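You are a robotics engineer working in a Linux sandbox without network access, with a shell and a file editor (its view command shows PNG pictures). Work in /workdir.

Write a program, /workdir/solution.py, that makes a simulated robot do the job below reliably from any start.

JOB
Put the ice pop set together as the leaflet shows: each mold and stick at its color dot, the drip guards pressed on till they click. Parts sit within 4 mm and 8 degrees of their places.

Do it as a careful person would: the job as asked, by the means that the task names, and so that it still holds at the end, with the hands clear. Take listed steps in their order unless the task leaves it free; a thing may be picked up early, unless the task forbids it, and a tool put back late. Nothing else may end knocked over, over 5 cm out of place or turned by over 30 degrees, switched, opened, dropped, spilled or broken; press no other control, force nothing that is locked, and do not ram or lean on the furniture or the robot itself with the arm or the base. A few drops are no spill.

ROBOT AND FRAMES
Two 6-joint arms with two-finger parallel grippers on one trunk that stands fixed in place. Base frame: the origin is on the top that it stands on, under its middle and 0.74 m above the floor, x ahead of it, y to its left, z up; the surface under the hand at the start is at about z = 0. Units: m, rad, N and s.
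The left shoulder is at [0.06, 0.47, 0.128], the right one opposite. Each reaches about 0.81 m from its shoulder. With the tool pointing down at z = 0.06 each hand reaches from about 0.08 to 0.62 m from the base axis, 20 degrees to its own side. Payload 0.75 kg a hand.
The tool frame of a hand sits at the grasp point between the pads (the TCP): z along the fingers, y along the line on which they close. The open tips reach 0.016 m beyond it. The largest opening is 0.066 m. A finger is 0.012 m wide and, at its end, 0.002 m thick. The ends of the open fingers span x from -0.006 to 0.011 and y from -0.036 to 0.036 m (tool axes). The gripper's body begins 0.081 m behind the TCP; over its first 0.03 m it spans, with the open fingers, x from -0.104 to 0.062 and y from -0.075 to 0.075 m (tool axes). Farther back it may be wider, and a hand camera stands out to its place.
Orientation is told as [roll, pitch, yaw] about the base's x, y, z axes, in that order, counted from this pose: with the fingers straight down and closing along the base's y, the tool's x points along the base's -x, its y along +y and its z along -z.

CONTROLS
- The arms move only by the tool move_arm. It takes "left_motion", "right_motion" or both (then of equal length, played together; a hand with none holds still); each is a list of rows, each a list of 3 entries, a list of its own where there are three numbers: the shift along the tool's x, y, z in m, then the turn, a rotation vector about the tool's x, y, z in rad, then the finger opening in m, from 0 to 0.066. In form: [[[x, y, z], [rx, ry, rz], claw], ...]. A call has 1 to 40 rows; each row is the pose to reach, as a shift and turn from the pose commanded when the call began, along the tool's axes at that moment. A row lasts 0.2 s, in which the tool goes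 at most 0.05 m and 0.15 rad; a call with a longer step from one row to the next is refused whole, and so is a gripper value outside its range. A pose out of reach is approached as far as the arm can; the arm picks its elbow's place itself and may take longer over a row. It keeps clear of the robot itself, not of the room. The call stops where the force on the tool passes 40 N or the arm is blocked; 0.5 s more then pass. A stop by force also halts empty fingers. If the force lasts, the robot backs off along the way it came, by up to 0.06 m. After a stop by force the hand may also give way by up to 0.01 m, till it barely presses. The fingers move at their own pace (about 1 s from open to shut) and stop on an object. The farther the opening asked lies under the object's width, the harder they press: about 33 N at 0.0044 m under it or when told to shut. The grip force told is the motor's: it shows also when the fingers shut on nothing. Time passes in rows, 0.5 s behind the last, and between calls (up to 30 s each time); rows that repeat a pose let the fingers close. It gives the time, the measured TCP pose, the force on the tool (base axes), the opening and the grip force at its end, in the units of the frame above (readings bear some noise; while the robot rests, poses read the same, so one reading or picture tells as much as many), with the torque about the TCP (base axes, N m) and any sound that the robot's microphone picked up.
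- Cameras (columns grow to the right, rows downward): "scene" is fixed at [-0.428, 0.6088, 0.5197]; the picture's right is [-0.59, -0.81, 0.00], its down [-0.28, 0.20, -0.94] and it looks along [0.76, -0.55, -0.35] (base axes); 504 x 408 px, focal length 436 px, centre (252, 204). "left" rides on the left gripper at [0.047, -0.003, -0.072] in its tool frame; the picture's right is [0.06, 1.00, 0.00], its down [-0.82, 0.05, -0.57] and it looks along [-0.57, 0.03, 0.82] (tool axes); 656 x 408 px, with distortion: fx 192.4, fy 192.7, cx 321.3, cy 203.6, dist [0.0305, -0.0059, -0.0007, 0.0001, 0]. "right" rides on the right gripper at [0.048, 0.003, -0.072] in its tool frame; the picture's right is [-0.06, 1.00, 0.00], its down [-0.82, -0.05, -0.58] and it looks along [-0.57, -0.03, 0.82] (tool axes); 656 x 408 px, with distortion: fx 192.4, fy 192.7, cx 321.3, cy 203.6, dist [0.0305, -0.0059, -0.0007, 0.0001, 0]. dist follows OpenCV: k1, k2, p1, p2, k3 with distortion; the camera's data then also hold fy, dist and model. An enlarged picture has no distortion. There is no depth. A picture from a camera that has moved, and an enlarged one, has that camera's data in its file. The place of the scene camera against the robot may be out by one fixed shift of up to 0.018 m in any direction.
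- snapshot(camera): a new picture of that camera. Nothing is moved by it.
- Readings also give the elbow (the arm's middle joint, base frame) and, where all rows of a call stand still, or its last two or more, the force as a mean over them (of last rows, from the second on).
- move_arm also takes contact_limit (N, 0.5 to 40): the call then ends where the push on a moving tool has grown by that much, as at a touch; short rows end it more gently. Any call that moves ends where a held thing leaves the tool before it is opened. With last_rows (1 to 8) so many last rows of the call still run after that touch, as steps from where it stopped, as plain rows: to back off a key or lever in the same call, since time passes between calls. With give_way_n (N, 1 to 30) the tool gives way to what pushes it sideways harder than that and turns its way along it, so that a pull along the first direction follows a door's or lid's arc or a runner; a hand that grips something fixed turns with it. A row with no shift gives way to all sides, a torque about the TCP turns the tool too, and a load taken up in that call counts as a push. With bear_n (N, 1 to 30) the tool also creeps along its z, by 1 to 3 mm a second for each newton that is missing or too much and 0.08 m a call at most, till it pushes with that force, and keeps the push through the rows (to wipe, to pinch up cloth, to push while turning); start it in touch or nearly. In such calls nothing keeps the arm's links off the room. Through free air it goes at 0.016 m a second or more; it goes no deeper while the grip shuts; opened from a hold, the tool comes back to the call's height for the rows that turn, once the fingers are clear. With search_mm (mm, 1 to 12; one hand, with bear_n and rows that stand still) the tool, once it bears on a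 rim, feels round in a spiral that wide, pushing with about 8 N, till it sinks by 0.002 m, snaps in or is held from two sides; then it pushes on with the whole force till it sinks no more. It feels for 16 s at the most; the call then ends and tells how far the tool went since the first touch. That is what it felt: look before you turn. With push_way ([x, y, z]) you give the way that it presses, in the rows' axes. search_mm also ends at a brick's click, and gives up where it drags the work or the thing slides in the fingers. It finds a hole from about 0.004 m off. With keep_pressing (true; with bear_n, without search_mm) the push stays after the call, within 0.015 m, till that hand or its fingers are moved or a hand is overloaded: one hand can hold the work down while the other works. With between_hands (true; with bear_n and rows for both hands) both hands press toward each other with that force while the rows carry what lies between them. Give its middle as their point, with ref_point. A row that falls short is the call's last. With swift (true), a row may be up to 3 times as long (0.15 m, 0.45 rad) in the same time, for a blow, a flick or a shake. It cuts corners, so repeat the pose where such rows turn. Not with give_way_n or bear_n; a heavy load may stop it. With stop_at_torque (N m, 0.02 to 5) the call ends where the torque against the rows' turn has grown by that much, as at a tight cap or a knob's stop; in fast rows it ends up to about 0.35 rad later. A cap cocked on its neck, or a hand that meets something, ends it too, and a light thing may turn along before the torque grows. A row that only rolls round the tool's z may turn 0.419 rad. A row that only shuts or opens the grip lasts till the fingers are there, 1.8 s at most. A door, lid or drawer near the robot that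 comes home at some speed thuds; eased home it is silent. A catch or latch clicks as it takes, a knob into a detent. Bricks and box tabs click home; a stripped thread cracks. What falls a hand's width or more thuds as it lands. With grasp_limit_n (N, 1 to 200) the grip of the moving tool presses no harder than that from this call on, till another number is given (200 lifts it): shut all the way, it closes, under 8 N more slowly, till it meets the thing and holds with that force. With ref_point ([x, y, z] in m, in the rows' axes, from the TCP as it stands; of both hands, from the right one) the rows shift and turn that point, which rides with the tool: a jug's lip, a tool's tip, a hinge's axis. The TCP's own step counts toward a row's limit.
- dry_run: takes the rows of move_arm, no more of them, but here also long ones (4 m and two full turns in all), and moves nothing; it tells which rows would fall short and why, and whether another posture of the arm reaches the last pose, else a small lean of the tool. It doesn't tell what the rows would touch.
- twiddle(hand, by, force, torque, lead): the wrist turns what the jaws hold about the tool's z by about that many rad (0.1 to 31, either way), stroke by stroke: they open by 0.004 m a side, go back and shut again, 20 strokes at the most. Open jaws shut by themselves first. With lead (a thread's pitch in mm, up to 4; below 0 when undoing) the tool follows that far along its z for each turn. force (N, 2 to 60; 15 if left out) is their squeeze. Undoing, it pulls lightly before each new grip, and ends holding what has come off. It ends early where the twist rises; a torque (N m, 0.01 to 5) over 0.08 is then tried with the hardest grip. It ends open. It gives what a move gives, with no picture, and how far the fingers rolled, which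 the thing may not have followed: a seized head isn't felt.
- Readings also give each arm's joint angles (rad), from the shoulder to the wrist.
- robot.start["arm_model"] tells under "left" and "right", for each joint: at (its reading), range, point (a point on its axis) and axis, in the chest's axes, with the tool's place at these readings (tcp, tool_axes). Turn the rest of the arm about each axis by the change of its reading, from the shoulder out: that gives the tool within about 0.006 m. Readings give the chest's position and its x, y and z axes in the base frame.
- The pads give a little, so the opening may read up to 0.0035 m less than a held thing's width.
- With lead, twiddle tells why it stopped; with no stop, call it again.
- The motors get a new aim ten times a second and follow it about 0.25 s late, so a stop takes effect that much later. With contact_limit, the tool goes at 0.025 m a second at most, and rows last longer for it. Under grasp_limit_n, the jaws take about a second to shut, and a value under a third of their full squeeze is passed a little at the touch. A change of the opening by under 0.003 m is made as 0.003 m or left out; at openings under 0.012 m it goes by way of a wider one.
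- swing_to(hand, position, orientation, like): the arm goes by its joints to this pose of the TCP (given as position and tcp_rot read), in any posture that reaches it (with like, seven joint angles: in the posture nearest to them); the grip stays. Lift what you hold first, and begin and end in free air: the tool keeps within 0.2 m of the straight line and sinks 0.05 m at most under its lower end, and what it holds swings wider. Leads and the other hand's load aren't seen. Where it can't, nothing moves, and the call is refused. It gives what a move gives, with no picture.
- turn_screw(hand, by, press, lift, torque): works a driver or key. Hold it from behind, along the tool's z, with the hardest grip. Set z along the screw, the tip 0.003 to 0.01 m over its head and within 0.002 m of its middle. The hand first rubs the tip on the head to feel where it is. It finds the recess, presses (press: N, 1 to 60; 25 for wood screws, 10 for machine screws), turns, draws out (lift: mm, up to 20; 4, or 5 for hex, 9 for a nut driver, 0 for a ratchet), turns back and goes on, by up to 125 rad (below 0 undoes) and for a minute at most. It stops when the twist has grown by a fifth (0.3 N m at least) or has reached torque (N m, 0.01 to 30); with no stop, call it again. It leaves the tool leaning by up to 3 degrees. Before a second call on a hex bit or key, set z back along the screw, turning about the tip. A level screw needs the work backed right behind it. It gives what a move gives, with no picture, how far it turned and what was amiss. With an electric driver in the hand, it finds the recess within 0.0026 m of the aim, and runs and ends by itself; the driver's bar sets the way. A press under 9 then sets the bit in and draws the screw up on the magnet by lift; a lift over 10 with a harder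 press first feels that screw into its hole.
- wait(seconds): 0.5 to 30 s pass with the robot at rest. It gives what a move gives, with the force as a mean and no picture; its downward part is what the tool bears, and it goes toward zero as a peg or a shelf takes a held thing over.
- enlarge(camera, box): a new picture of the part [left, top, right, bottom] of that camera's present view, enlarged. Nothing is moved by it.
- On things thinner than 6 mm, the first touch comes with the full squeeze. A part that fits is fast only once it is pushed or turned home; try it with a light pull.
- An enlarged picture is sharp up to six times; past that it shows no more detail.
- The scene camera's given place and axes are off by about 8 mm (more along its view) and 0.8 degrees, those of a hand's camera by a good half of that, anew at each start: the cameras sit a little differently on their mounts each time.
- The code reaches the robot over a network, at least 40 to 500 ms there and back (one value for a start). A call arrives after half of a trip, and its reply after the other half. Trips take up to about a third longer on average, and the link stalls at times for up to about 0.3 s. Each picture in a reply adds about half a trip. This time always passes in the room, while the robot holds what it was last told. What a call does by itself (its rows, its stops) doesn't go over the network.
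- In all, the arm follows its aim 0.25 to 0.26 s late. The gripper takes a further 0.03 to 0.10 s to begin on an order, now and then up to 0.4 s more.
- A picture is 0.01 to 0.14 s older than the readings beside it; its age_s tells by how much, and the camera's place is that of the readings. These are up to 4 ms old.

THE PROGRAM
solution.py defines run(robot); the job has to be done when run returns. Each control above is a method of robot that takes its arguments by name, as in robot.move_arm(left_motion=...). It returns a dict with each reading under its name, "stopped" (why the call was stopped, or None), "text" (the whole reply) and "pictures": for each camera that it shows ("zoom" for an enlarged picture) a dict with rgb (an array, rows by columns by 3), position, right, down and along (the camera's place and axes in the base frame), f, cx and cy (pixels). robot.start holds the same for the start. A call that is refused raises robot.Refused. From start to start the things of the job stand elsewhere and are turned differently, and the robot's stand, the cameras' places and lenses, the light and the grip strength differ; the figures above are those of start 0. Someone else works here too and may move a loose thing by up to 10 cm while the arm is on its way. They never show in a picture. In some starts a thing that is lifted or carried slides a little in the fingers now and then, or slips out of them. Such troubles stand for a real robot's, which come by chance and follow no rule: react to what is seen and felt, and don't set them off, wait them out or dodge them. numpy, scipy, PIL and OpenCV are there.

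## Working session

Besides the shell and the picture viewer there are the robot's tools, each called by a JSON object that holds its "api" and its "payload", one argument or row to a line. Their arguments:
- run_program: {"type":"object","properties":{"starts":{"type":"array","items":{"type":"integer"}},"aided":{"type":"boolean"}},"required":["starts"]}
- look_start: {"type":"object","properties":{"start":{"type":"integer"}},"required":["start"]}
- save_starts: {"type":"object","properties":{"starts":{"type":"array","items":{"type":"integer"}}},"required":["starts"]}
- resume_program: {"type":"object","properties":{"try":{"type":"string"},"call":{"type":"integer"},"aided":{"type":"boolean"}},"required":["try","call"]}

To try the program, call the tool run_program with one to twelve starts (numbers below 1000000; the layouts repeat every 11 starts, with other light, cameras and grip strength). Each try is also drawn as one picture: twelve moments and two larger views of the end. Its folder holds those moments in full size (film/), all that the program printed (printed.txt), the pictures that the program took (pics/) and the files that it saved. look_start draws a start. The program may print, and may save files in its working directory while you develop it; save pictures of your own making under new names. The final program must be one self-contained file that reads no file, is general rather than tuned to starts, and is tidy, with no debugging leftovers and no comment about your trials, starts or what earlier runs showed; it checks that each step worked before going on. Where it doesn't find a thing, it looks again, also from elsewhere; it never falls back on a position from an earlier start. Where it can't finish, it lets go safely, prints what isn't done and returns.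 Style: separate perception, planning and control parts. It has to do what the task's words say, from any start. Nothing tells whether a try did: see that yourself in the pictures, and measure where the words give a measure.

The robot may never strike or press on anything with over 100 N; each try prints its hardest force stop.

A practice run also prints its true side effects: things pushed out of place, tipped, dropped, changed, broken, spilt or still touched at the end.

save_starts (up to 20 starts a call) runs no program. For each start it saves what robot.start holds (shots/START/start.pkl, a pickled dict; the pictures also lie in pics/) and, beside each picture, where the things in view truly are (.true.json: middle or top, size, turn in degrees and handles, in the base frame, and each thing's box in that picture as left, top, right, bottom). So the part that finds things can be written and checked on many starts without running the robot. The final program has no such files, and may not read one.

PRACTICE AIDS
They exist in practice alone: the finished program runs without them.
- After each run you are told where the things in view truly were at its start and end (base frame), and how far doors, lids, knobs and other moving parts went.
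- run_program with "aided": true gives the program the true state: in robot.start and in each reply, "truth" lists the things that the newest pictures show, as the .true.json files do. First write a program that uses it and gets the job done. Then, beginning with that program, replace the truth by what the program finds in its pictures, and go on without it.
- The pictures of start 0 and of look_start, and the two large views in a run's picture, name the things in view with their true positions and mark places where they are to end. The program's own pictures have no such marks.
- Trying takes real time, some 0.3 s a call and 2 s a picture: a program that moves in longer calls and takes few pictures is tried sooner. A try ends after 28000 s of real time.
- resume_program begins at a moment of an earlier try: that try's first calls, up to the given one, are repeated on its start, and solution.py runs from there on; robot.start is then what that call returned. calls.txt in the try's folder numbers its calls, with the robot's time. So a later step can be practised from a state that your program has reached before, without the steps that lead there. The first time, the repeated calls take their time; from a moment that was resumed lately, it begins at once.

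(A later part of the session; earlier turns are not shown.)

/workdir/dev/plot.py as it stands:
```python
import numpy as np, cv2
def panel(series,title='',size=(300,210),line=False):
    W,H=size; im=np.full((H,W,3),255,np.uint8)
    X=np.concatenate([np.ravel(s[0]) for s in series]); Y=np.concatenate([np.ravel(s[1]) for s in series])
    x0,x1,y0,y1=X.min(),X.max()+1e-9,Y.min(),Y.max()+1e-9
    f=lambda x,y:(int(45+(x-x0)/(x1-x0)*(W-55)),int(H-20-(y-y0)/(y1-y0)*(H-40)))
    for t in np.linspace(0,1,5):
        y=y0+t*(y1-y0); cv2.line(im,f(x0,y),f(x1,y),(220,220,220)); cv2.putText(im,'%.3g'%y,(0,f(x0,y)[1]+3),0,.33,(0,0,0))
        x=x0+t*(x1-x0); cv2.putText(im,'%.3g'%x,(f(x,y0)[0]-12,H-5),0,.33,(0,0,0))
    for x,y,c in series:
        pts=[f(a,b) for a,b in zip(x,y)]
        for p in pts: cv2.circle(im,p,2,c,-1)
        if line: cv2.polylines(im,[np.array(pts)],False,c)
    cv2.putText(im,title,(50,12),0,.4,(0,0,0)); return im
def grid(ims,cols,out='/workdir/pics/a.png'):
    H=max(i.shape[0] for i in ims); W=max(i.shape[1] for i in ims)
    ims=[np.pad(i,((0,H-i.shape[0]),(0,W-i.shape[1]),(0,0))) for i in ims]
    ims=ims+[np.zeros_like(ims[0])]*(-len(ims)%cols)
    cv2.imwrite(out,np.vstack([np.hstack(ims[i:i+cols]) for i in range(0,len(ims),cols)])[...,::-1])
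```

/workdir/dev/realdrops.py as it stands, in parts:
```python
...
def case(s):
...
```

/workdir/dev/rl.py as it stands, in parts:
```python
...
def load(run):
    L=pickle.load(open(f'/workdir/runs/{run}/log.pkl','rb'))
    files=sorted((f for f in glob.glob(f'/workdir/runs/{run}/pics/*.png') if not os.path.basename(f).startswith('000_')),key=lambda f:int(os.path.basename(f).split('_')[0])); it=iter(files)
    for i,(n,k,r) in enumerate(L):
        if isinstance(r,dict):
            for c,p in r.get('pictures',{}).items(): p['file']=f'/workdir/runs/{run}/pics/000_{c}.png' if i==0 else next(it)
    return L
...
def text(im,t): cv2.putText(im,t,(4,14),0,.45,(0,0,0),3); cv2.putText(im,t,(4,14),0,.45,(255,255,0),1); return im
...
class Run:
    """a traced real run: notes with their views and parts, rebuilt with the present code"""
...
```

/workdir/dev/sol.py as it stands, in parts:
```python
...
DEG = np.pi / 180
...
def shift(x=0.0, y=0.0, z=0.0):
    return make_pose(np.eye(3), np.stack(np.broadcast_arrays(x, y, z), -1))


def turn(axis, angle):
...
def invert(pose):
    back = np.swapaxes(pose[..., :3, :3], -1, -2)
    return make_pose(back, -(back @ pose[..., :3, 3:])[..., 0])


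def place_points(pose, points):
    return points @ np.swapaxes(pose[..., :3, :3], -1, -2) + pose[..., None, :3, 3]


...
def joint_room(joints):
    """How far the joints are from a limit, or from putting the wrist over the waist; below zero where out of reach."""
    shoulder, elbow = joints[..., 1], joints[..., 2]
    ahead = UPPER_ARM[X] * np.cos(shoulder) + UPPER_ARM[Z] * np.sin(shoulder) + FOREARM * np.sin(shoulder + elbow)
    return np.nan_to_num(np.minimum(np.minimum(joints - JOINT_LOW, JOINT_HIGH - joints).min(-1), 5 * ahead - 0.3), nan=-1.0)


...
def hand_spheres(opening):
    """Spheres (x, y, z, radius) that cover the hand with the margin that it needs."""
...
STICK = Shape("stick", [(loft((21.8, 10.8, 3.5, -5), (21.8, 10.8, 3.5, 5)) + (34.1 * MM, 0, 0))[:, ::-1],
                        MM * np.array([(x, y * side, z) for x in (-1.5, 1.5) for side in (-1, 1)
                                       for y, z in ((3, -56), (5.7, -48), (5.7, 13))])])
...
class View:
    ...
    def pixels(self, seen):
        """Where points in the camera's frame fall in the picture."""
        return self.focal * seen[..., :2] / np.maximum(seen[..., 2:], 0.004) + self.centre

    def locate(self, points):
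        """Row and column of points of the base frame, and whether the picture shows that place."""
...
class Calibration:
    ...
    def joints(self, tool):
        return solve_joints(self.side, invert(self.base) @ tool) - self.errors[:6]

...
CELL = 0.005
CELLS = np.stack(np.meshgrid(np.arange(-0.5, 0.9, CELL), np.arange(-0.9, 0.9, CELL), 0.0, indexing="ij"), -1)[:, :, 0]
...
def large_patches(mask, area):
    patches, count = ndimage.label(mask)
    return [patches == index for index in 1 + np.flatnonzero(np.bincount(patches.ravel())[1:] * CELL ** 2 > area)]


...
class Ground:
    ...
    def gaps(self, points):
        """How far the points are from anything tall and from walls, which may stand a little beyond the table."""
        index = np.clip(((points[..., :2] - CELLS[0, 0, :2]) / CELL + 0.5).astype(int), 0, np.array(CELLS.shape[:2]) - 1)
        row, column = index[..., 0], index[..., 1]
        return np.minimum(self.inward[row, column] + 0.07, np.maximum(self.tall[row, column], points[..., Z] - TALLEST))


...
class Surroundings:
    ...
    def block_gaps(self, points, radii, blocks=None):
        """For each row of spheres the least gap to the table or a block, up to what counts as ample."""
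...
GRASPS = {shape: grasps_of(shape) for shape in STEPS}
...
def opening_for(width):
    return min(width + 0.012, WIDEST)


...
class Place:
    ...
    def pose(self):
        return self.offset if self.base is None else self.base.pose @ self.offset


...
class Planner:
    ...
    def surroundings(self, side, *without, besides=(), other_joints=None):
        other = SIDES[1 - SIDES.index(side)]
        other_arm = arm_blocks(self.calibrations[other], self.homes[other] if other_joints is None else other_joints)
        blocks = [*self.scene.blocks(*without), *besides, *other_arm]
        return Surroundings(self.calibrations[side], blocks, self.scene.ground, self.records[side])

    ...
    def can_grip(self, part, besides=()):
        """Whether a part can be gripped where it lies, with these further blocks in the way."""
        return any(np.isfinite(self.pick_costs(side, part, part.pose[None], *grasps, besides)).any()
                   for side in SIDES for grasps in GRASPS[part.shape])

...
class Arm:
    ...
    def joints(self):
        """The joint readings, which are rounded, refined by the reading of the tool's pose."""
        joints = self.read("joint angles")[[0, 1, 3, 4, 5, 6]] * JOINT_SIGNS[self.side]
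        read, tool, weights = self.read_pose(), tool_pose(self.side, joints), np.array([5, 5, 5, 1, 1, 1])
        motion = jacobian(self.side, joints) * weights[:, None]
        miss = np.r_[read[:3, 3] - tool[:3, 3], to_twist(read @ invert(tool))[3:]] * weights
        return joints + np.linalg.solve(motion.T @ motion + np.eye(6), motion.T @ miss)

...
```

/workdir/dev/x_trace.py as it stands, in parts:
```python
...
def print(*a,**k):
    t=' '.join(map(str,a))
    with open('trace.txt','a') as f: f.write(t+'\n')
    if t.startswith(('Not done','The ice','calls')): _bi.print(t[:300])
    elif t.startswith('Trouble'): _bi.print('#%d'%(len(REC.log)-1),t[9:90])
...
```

View /workdir/pics/a.png

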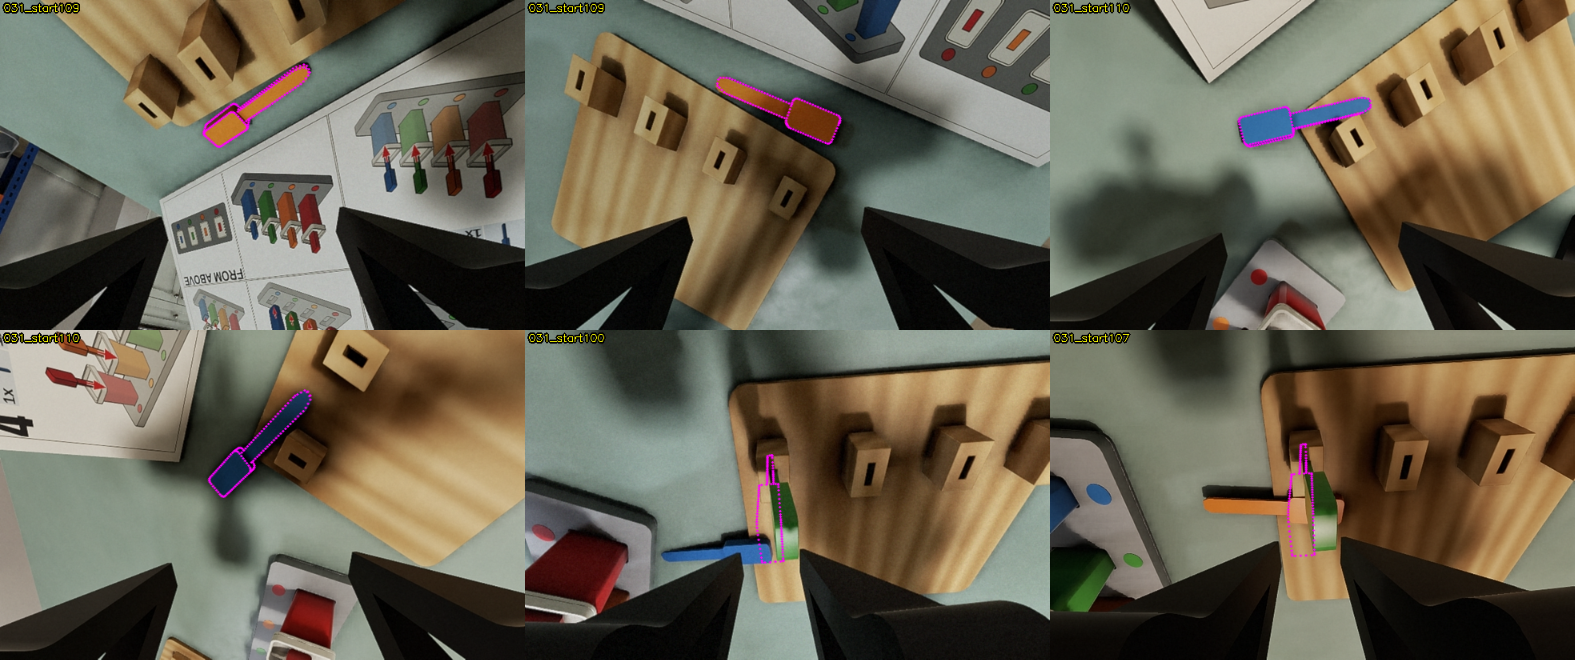

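```bash
cd /workdir/dev; export OMP_NUM_THREADS=1; cat state.py | head -50; cat > t115.py <<'E'
import rl,pickle,realdrops as D,drops,numpy as np,sys,cv2
from sol import *
P={}
for run,s,c in (('031',109,454),('031',110,468),('030',14,402)):
    R=rl.Run('%s_start%d'%(run,s)); n=[n for n in R.notes if n['kind']=='identify' and n['call']<=c and n['part'][0]=='stick'][-1]
    P[s]=(n['pose'],n['part'][1],[p for p in n['known'] if p[0]=='stand'][0][2])
D.poses=lambda:P
if __name__=='__main__':
  for s in P:
    job,part,d=D.case(s); A=job.planner.surroundings('right',part); print(s,np.round(d*1e3),job.planner.can_grip(part))
    for w,g,c in GRASPS[STICK]:
        T=part.pose@g; ok=T[:,2,2]<-.35; T=T[ok]; sp=hand_spheres(opening_for(w))
        if not len(T): continue
        pts=place_points(T,sp[:,:3]); b=A.block_gaps(pts,sp[:,3]); t=(A.ground.gaps(pts)-sp[:,3]).min(-1); room=joint_room(A.calibration.joints(T))
        k=np.argmax(np.minimum(b,t)-(room<.05)); k2=np.argmax(np.where((b>-.002)&(room>.05),t,-1))
        print('  w%.0f best blocks %.1f tall %.1f room %.2f | with free blocks: n %d tall %.1f'%(w*1e3,b[k]*1e3,t[k]*1e3,room[k],((b>-.002)&(room>.05)).sum(),t[k2]*1e3))
E
python t115.py
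```

```text
"""state.py RUN call...: replays a real run with the code it ran and stores the job's state right after those calls were digested; load(run,call) rebuilds it with the present code"""
import sys,pickle,numpy as np,io,contextlib,types,cv2
import replay,rl
def pack(job,M):
    sc=job.scene; P=lambda p:(p.shape.name,p.colour,p.pose,p.slot); g=dict(vars(sc.ground)); g['boards']=[(b.pose,b.half,b.radius) for b in g['boards']]; t=job.arms.carried
    V=lambda v:dict(side=v.calibration.side,joints=v.joints,opening=v.opening,rgb=cv2.imencode('.png',v.rgb)[1],f=v.focal,c=v.centre)
    return dict(parts=list(map(P,sc.parts)),first=list(map(P,sc.first_seen)),ground=g,dots=sc.dots,homes=job.planner.homes,readings={k:v for k,v in job.arms.by_side['left'].link.readings.items() if k!='pictures'},
        cal={a.side:(a.calibration.mount,a.calibration.errors,a.calibration.palette.table,a.calibration.palette.white) for a in job.arms},
        carried=t and (P(t.part),t.slot,t.side,t.width,t.grasp),views=list(map(V,job.scout.views)),map_views=list(map(V,job.scout.map_views)),samples={k:V(v) for k,v in job.scout.samples.items()})
def load(run,call):
    import sol as S
    d=pickle.load(open(f'out/state_{run}_{call}.pkl','rb')); L=rl.load(run); rob=types.SimpleNamespace(start=L[0][2]); job=S.Job(rob); sc=job.scene
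    P=lambda p:S.Part({x.name:x for x in (S.STAND,S.MOLD,S.GUARD,S.STICK)}[p[0]],*p[1:])
    sc.parts,sc.first_seen,sc.dots=list(map(P,d['parts'])),list(map(P,d['first'])),d['dots']; sc.ground=S.Ground.__new__(S.Ground); vars(sc.ground).update(d['ground']); sc.ground.boards=[S.Block(*b) for b in d['ground']['boards']]
    job.planner.homes.update(d['homes']); job.arms.by_side['left'].link.readings=d['readings']
    for a in job.arms: m,e,t,w=d['cal'][a.side]; a.calibration.adopt(e); a.calibration.palette.table,a.calibration.palette.white=t,w
    if d['carried']: p,*r=d['carried']; job.arms.carried=S.Transfer(P(p),*r,None,0)
    V=lambda v:S.View(dict(rgb=cv2.imdecode(v['rgb'],1),f=v['f'],cx=v['c'][0]+.5,cy=v['c'][1]+.5),job.arms.by_side[v['side']].calibration,v['joints'],v['opening'])
    job.scout.views,job.scout.map_views,job.scout.samples=list(map(V,d['views'])),list(map(V,d['map_views'])),{k:V(v) for k,v in d['samples'].items()}
    return job
if __name__=='__main__':
    run=sys.argv[1]; calls=sorted(map(int,sys.argv[2:])); M=replay.module(run); box=[]
    class R(replay.Replay):
        def __getattr__(s,name):
            f=replay.Replay.__getattr__(s,name)
            def call(**k):
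                if s.i in calls: pickle.dump(pack(box[0],M),open(f'out/state_{run}_{s.i}.pkl','wb')); print('saved',s.i,file=sys.stderr)
                return f(**k)
            return call
    rob=R(run,calls[-1]); box.append(M.Job(rob))
    try:
        with contextlib.redirect_stdout(io.StringIO()): box[0].assemble(); box[0].withdraw(); rob.i=len(rob.L)
    except replay.End: pass
109 [-2. -2.  0.] False
  w22 best blocks -8.6 tall -39.4 room 0.51 | with free blocks: n 0 tall -57.0
  w11 best blocks -6.9 tall -42.0 room 0.63 | with free blocks: n 0 tall -52.0
  w44 best blocks -0.6 tall -42.0 room 0.54 | with free blocks: n 16 tall -42.0
110 [-0. -1.  0.] False
  w22 best blocks -1.9 tall -7.0 room 0.17 | with free blocks: n 42 tall -7.0
  w11 best blocks -5.0 tall 13.0 room 0.22 | with free blocks: n 0 tall 3.0
  w44 best blocks -1.3 tall -2.9 room 0.65 | with free blocks: n 32 tall -2.9
14 [-1.  2.  0.] False
  w10 best blocks -4.8 tall 3.0 room 0.57 | with free blocks: n 2 tall -12.0
  w3 best blocks -5.1 tall -2.0 room 0.59 | with free blocks: n 6 tall -27.0
  w44 best blocks -3.8 tall -112.0 room 0.19 | with free blocks: n 0 tall -117.0
```

```bash
cd /workdir/dev; export OMP_NUM_THREADS=1; cat > t116.py <<'E'
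import rl,state,drops,numpy as np,cv2
from sol import *
from plot import grid
ims=[]
for run,c in drops.RUNS:
    job=state.load(run,int(c)); g=job.scene.ground; L=rl.load(run)
    t=[t for r in L if isinstance(r[2],dict) for t in r[2].get('truth') or [] if 'leaflet' in t['name']][0]
    P=large_patches(g.tall<-0.01,0.03); im=np.dstack([(g.inward>0)*120,(g.tall<-.01)*255,(g.bare>0)*160]).astype(np.uint8)
    s=''
    for p in P:
        centre,size,angle=cv2.minAreaRect(CELLS[p][:,:2].astype(np.float32)); s+=' [c %s size %s ang %.0f]'%(np.round(centre,2),np.round(size,2),(angle+90*(size[0]>size[1])+90)%180-90)
    print(run,'true',t['centre'],t['yaw']+90,s)
    box=place_points(shift(*t['centre'][:2])@turn(Z,t['yaw']*DEG),np.array([(.21,.0965,0),(-.21,.0965,0),(-.21,-.0965,0),(.21,-.0965,0)]))
    u=((box[:,:2]-CELLS[0,0,:2])/CELL).round().astype(np.int32)[:,::-1]; im=np.ascontiguousarray(im); cv2.polylines(im,[u],True,(255,255,255),1)
    ims.append(np.ascontiguousarray(im[::-1,::-1]))
ims.append(cv2.resize(cv2.imread('/workdir/start0/pics/000_scene.png')[...,::-1],(360,280)))
grid(ims,4,'/workdir/pics/a.png')
E
python t116.py
```

```text
027_start34 true [0.578, -0.444, 0.133] 1.0  [c [-0.12 -0.  ] size [0.05 0.75] ang 0] [c [ 0.59 -0.43] size [0.5  0.21] ang 0]
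027_start35 true [0.576, -0.462, 0.133] 3.0  [c [-0.12 -0.  ] size [0.05 0.75] ang 0] [c [ 0.59 -0.45] size [0.44 0.22] ang 0]
027_start36 true [0.566, -0.409, 0.133] -4.0  [c [ 0.58 -0.41] size [0.44 0.23] ang 0]
027_start37 true [0.57, -0.456, 0.133] 3.0  [c [-0.12 -0.  ] size [0.05 0.75] ang 0] [c [ 0.59 -0.44] size [0.47 0.23] ang 0]
027_start38 true [0.548, -0.417, 0.133] -5.0  [c [ 0.57 -0.41] size [0.55 0.26] ang -1]
027_start39 true [0.549, -0.099, 0.133] 42.0  [c [ 0.13 -0.6 ] size [0.4  0.32] ang -57] [c [0.22 0.5 ] size [0.24 0.61] ang 57] [c [ 0.53 -0.19] size [0.3  0.57] ang 33]
027_start40 true [0.573, -0.399, 0.133] 0.0  [c [ 0.58 -0.42] size [0.21 0.52] ang 0]
027_start41 true [0.546, -0.445, 0.133] -2.0  [c [-0.12 -0.  ] size [0.05 0.75] ang 0] [c [ 0.57 -0.45] size [0.45 0.25] ang 0]
027_start42 true [0.546, -0.428, 0.133] -2.0  [c [-0.12  0.03] size [0.69 0.06] ang 0] [c [ 0.58 -0.43] size [0.51 0.26] ang 0]
027_start43 true [0.541, -0.405, 0.133] 7.0  [c [-0.12  0.09] size [0.05 0.56] ang 0] [c [ 0.57 -0.33] size [0.69 0.27] ang 0]
027_start44 true [0.554, -0.396, 0.133] 1.0  [c [-0.12 -0.  ] size [0.05 0.75] ang 0] [c [ 0.58 -0.44] size [0.49 0.24] ang 0]
```

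View /workdir/pics/a.png

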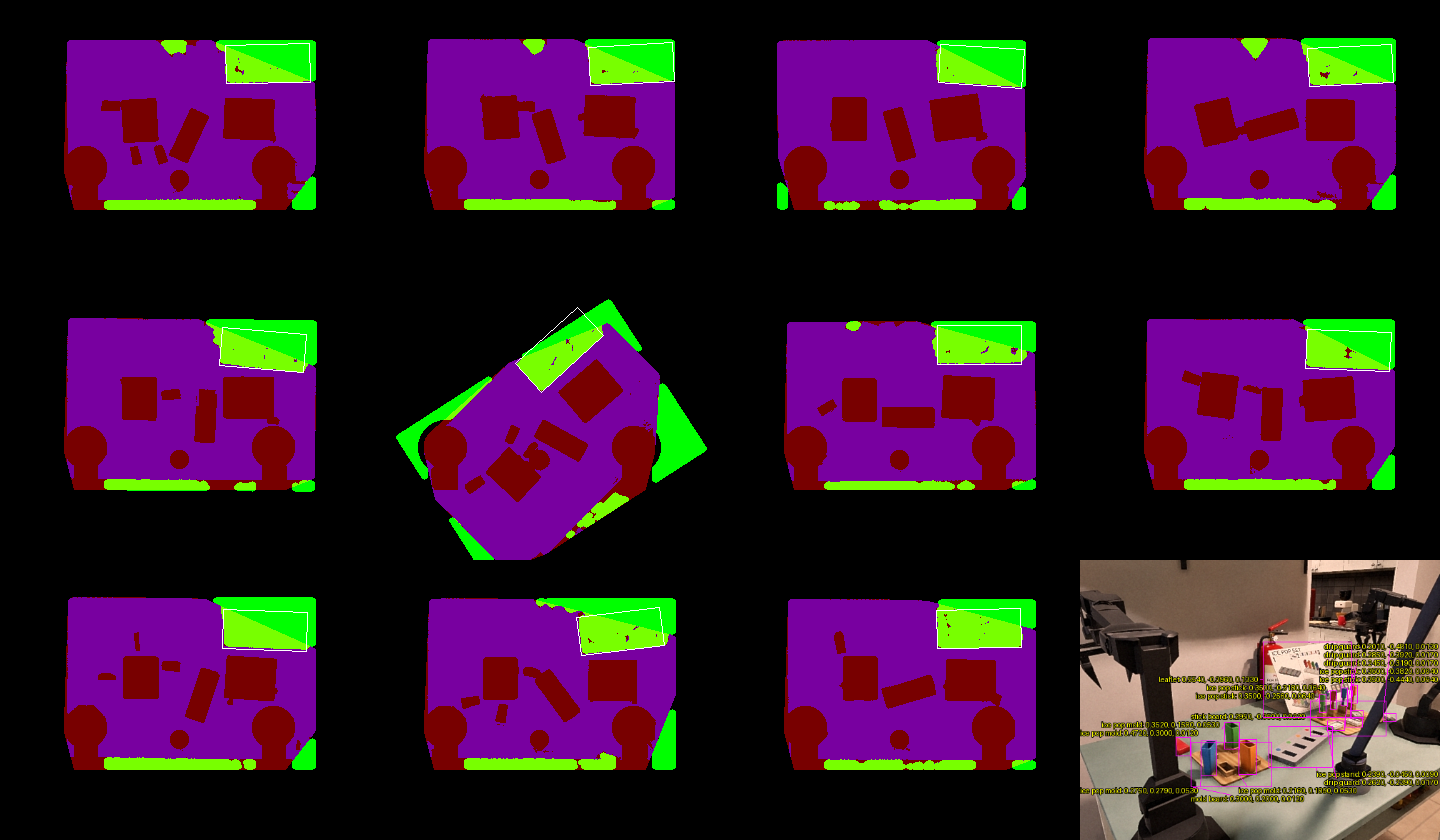

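```bash
cd /workdir/dev; export OMP_NUM_THREADS=1; cat > t117.py <<'E'
import rl,state,drops,numpy as np,cv2
from sol import *
from plot import grid
ims=[]
for run,c in drops.RUNS[:8]:
    job=state.load(run,int(c)); L=rl.load(run)
    t=[t for r in L if isinstance(r[2],dict) for t in r[2].get('truth') or [] if 'leaflet' in t['name']][0]
    F=shift(*t['centre'][:2])@turn(Z,t['yaw']*DEG)
    if (F[:2,1]@np.array(t['centre'][:2]))<0: F=F@turn(Z,np.pi)
    def panel(d): return place_points(F,np.array([(.21,-.0965,0),(-.21,-.0965,0),(-.21,-.0965+d,.265),(.21,-.0965+d,.265)]))
    sc=lambda v:sum(v.locate(np.linspace(panel(.15)[a],panel(.15)[b],20))[2].mean() for a,b in((1,2),(0,3)))
    v=max(job.scout.map_views,key=sc); im=v.rgb.copy()
    for d,col in ((.09,(255,0,0)),(.134,(0,255,0)),(.193,(0,0,255))):
        P=panel(d)
        for a,b in((0,1),(1,2),(2,3),(3,0)):
            q=place_points(invert(v.camera),np.linspace(P[a],P[b],40))
            for u in v.pixels(q[q[:,2]>.02]): cv2.circle(im,tuple(u.round().astype(int).tolist()),1,col,-1)
    ims.append(rl.text(cv2.resize(im,None,fx=.75,fy=.75),run))
grid(ims[:6],3,'/workdir/pics/a.png')
E
python t117.py
```

```text
(no output)
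```

View /workdir/pics/a.png

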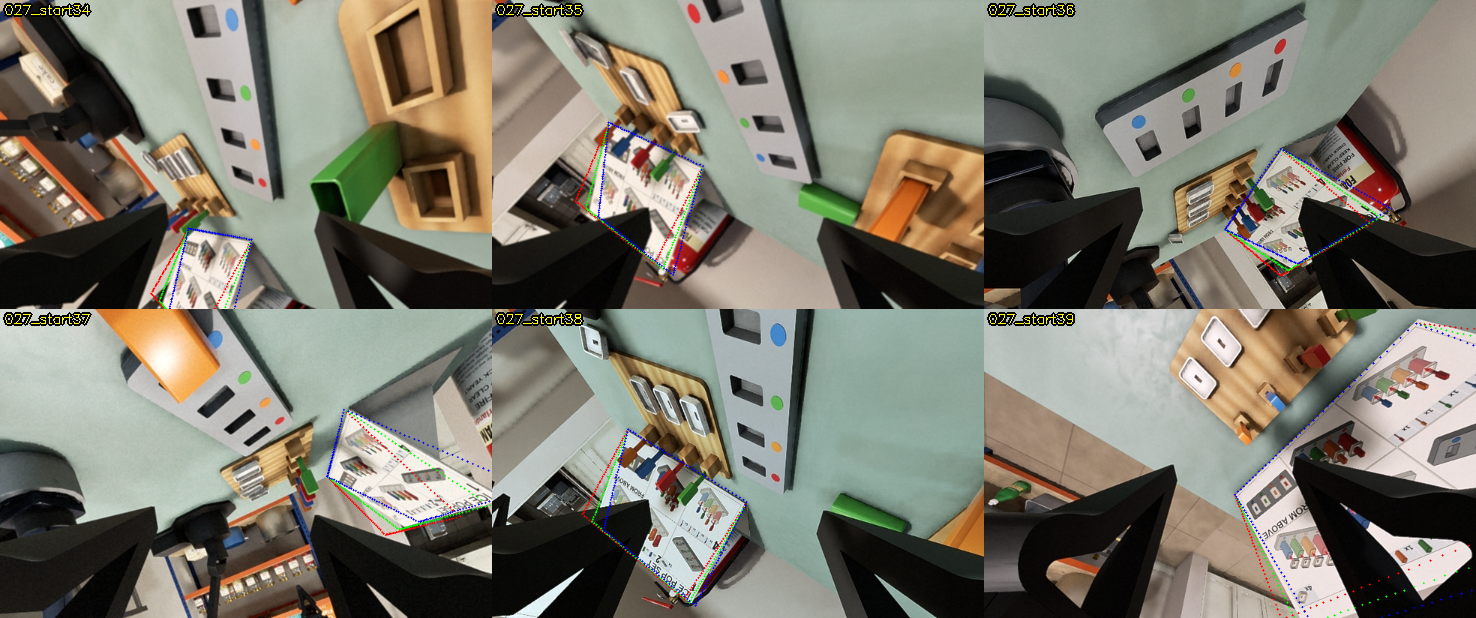

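```bash
cd /workdir && ls -la && wc -l src/*.py && diff -r src src_031 && echo same
```

```text
total 340
drwxr-xr-x  16 agent agent   4096 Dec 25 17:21 .
drwxr-xr-x  22 root  root    4096 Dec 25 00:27 ..
-rw-r--r--   1 agent agent    505 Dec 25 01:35 build.py
drwxr-xr-x   4 agent agent   4096 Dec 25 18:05 dev
-rw-r--r--   1 agent agent 124033 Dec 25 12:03 final_028.py
-rwxr-xr-x   1 agent agent    103 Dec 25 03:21 mk.sh
drwxr-xr-x   2 agent agent   4096 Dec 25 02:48 pics
drwxr-xr-x 130 agent agent   4096 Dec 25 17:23 runs
drwxr-xr-x  22 agent agent   4096 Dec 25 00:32 shots
-rw-r--r--   1 agent agent 134515 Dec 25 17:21 solution.py
drwxr-xr-x   2 agent agent   4096 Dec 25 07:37 src
drwxr-xr-x   2 agent agent   4096 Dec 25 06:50 src_023
drwxr-xr-x   2 agent agent   4096 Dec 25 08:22 src_025
drwxr-xr-x   2 agent agent   4096 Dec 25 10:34 src_026
drwxr-xr-x   2 agent agent   4096 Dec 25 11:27 src_027
drwxr-xr-x   2 agent agent   4096 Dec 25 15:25 src_029
drwxr-xr-x   2 agent agent   4096 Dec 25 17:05 src_030
drwxr-xr-x   2 agent agent   4096 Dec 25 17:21 src_031
drwxr-xr-x   2 agent agent   4096 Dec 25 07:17 src_ctx9a
drwxr-xr-x   3 agent agent   4096 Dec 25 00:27 start0
-rw-r--r--   1 agent agent    553 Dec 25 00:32 summ.py
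   126 src/a_geometry.py
   107 src/b_robot.py
   196 src/c_parts.py
   501 src/d_perception.py
    84 src/e_calibration.py
   173 src/e_scene.py
   461 src/f_planning.py
   249 src/h_control.py
   485 src/j_job.py
  2382 total
same
```

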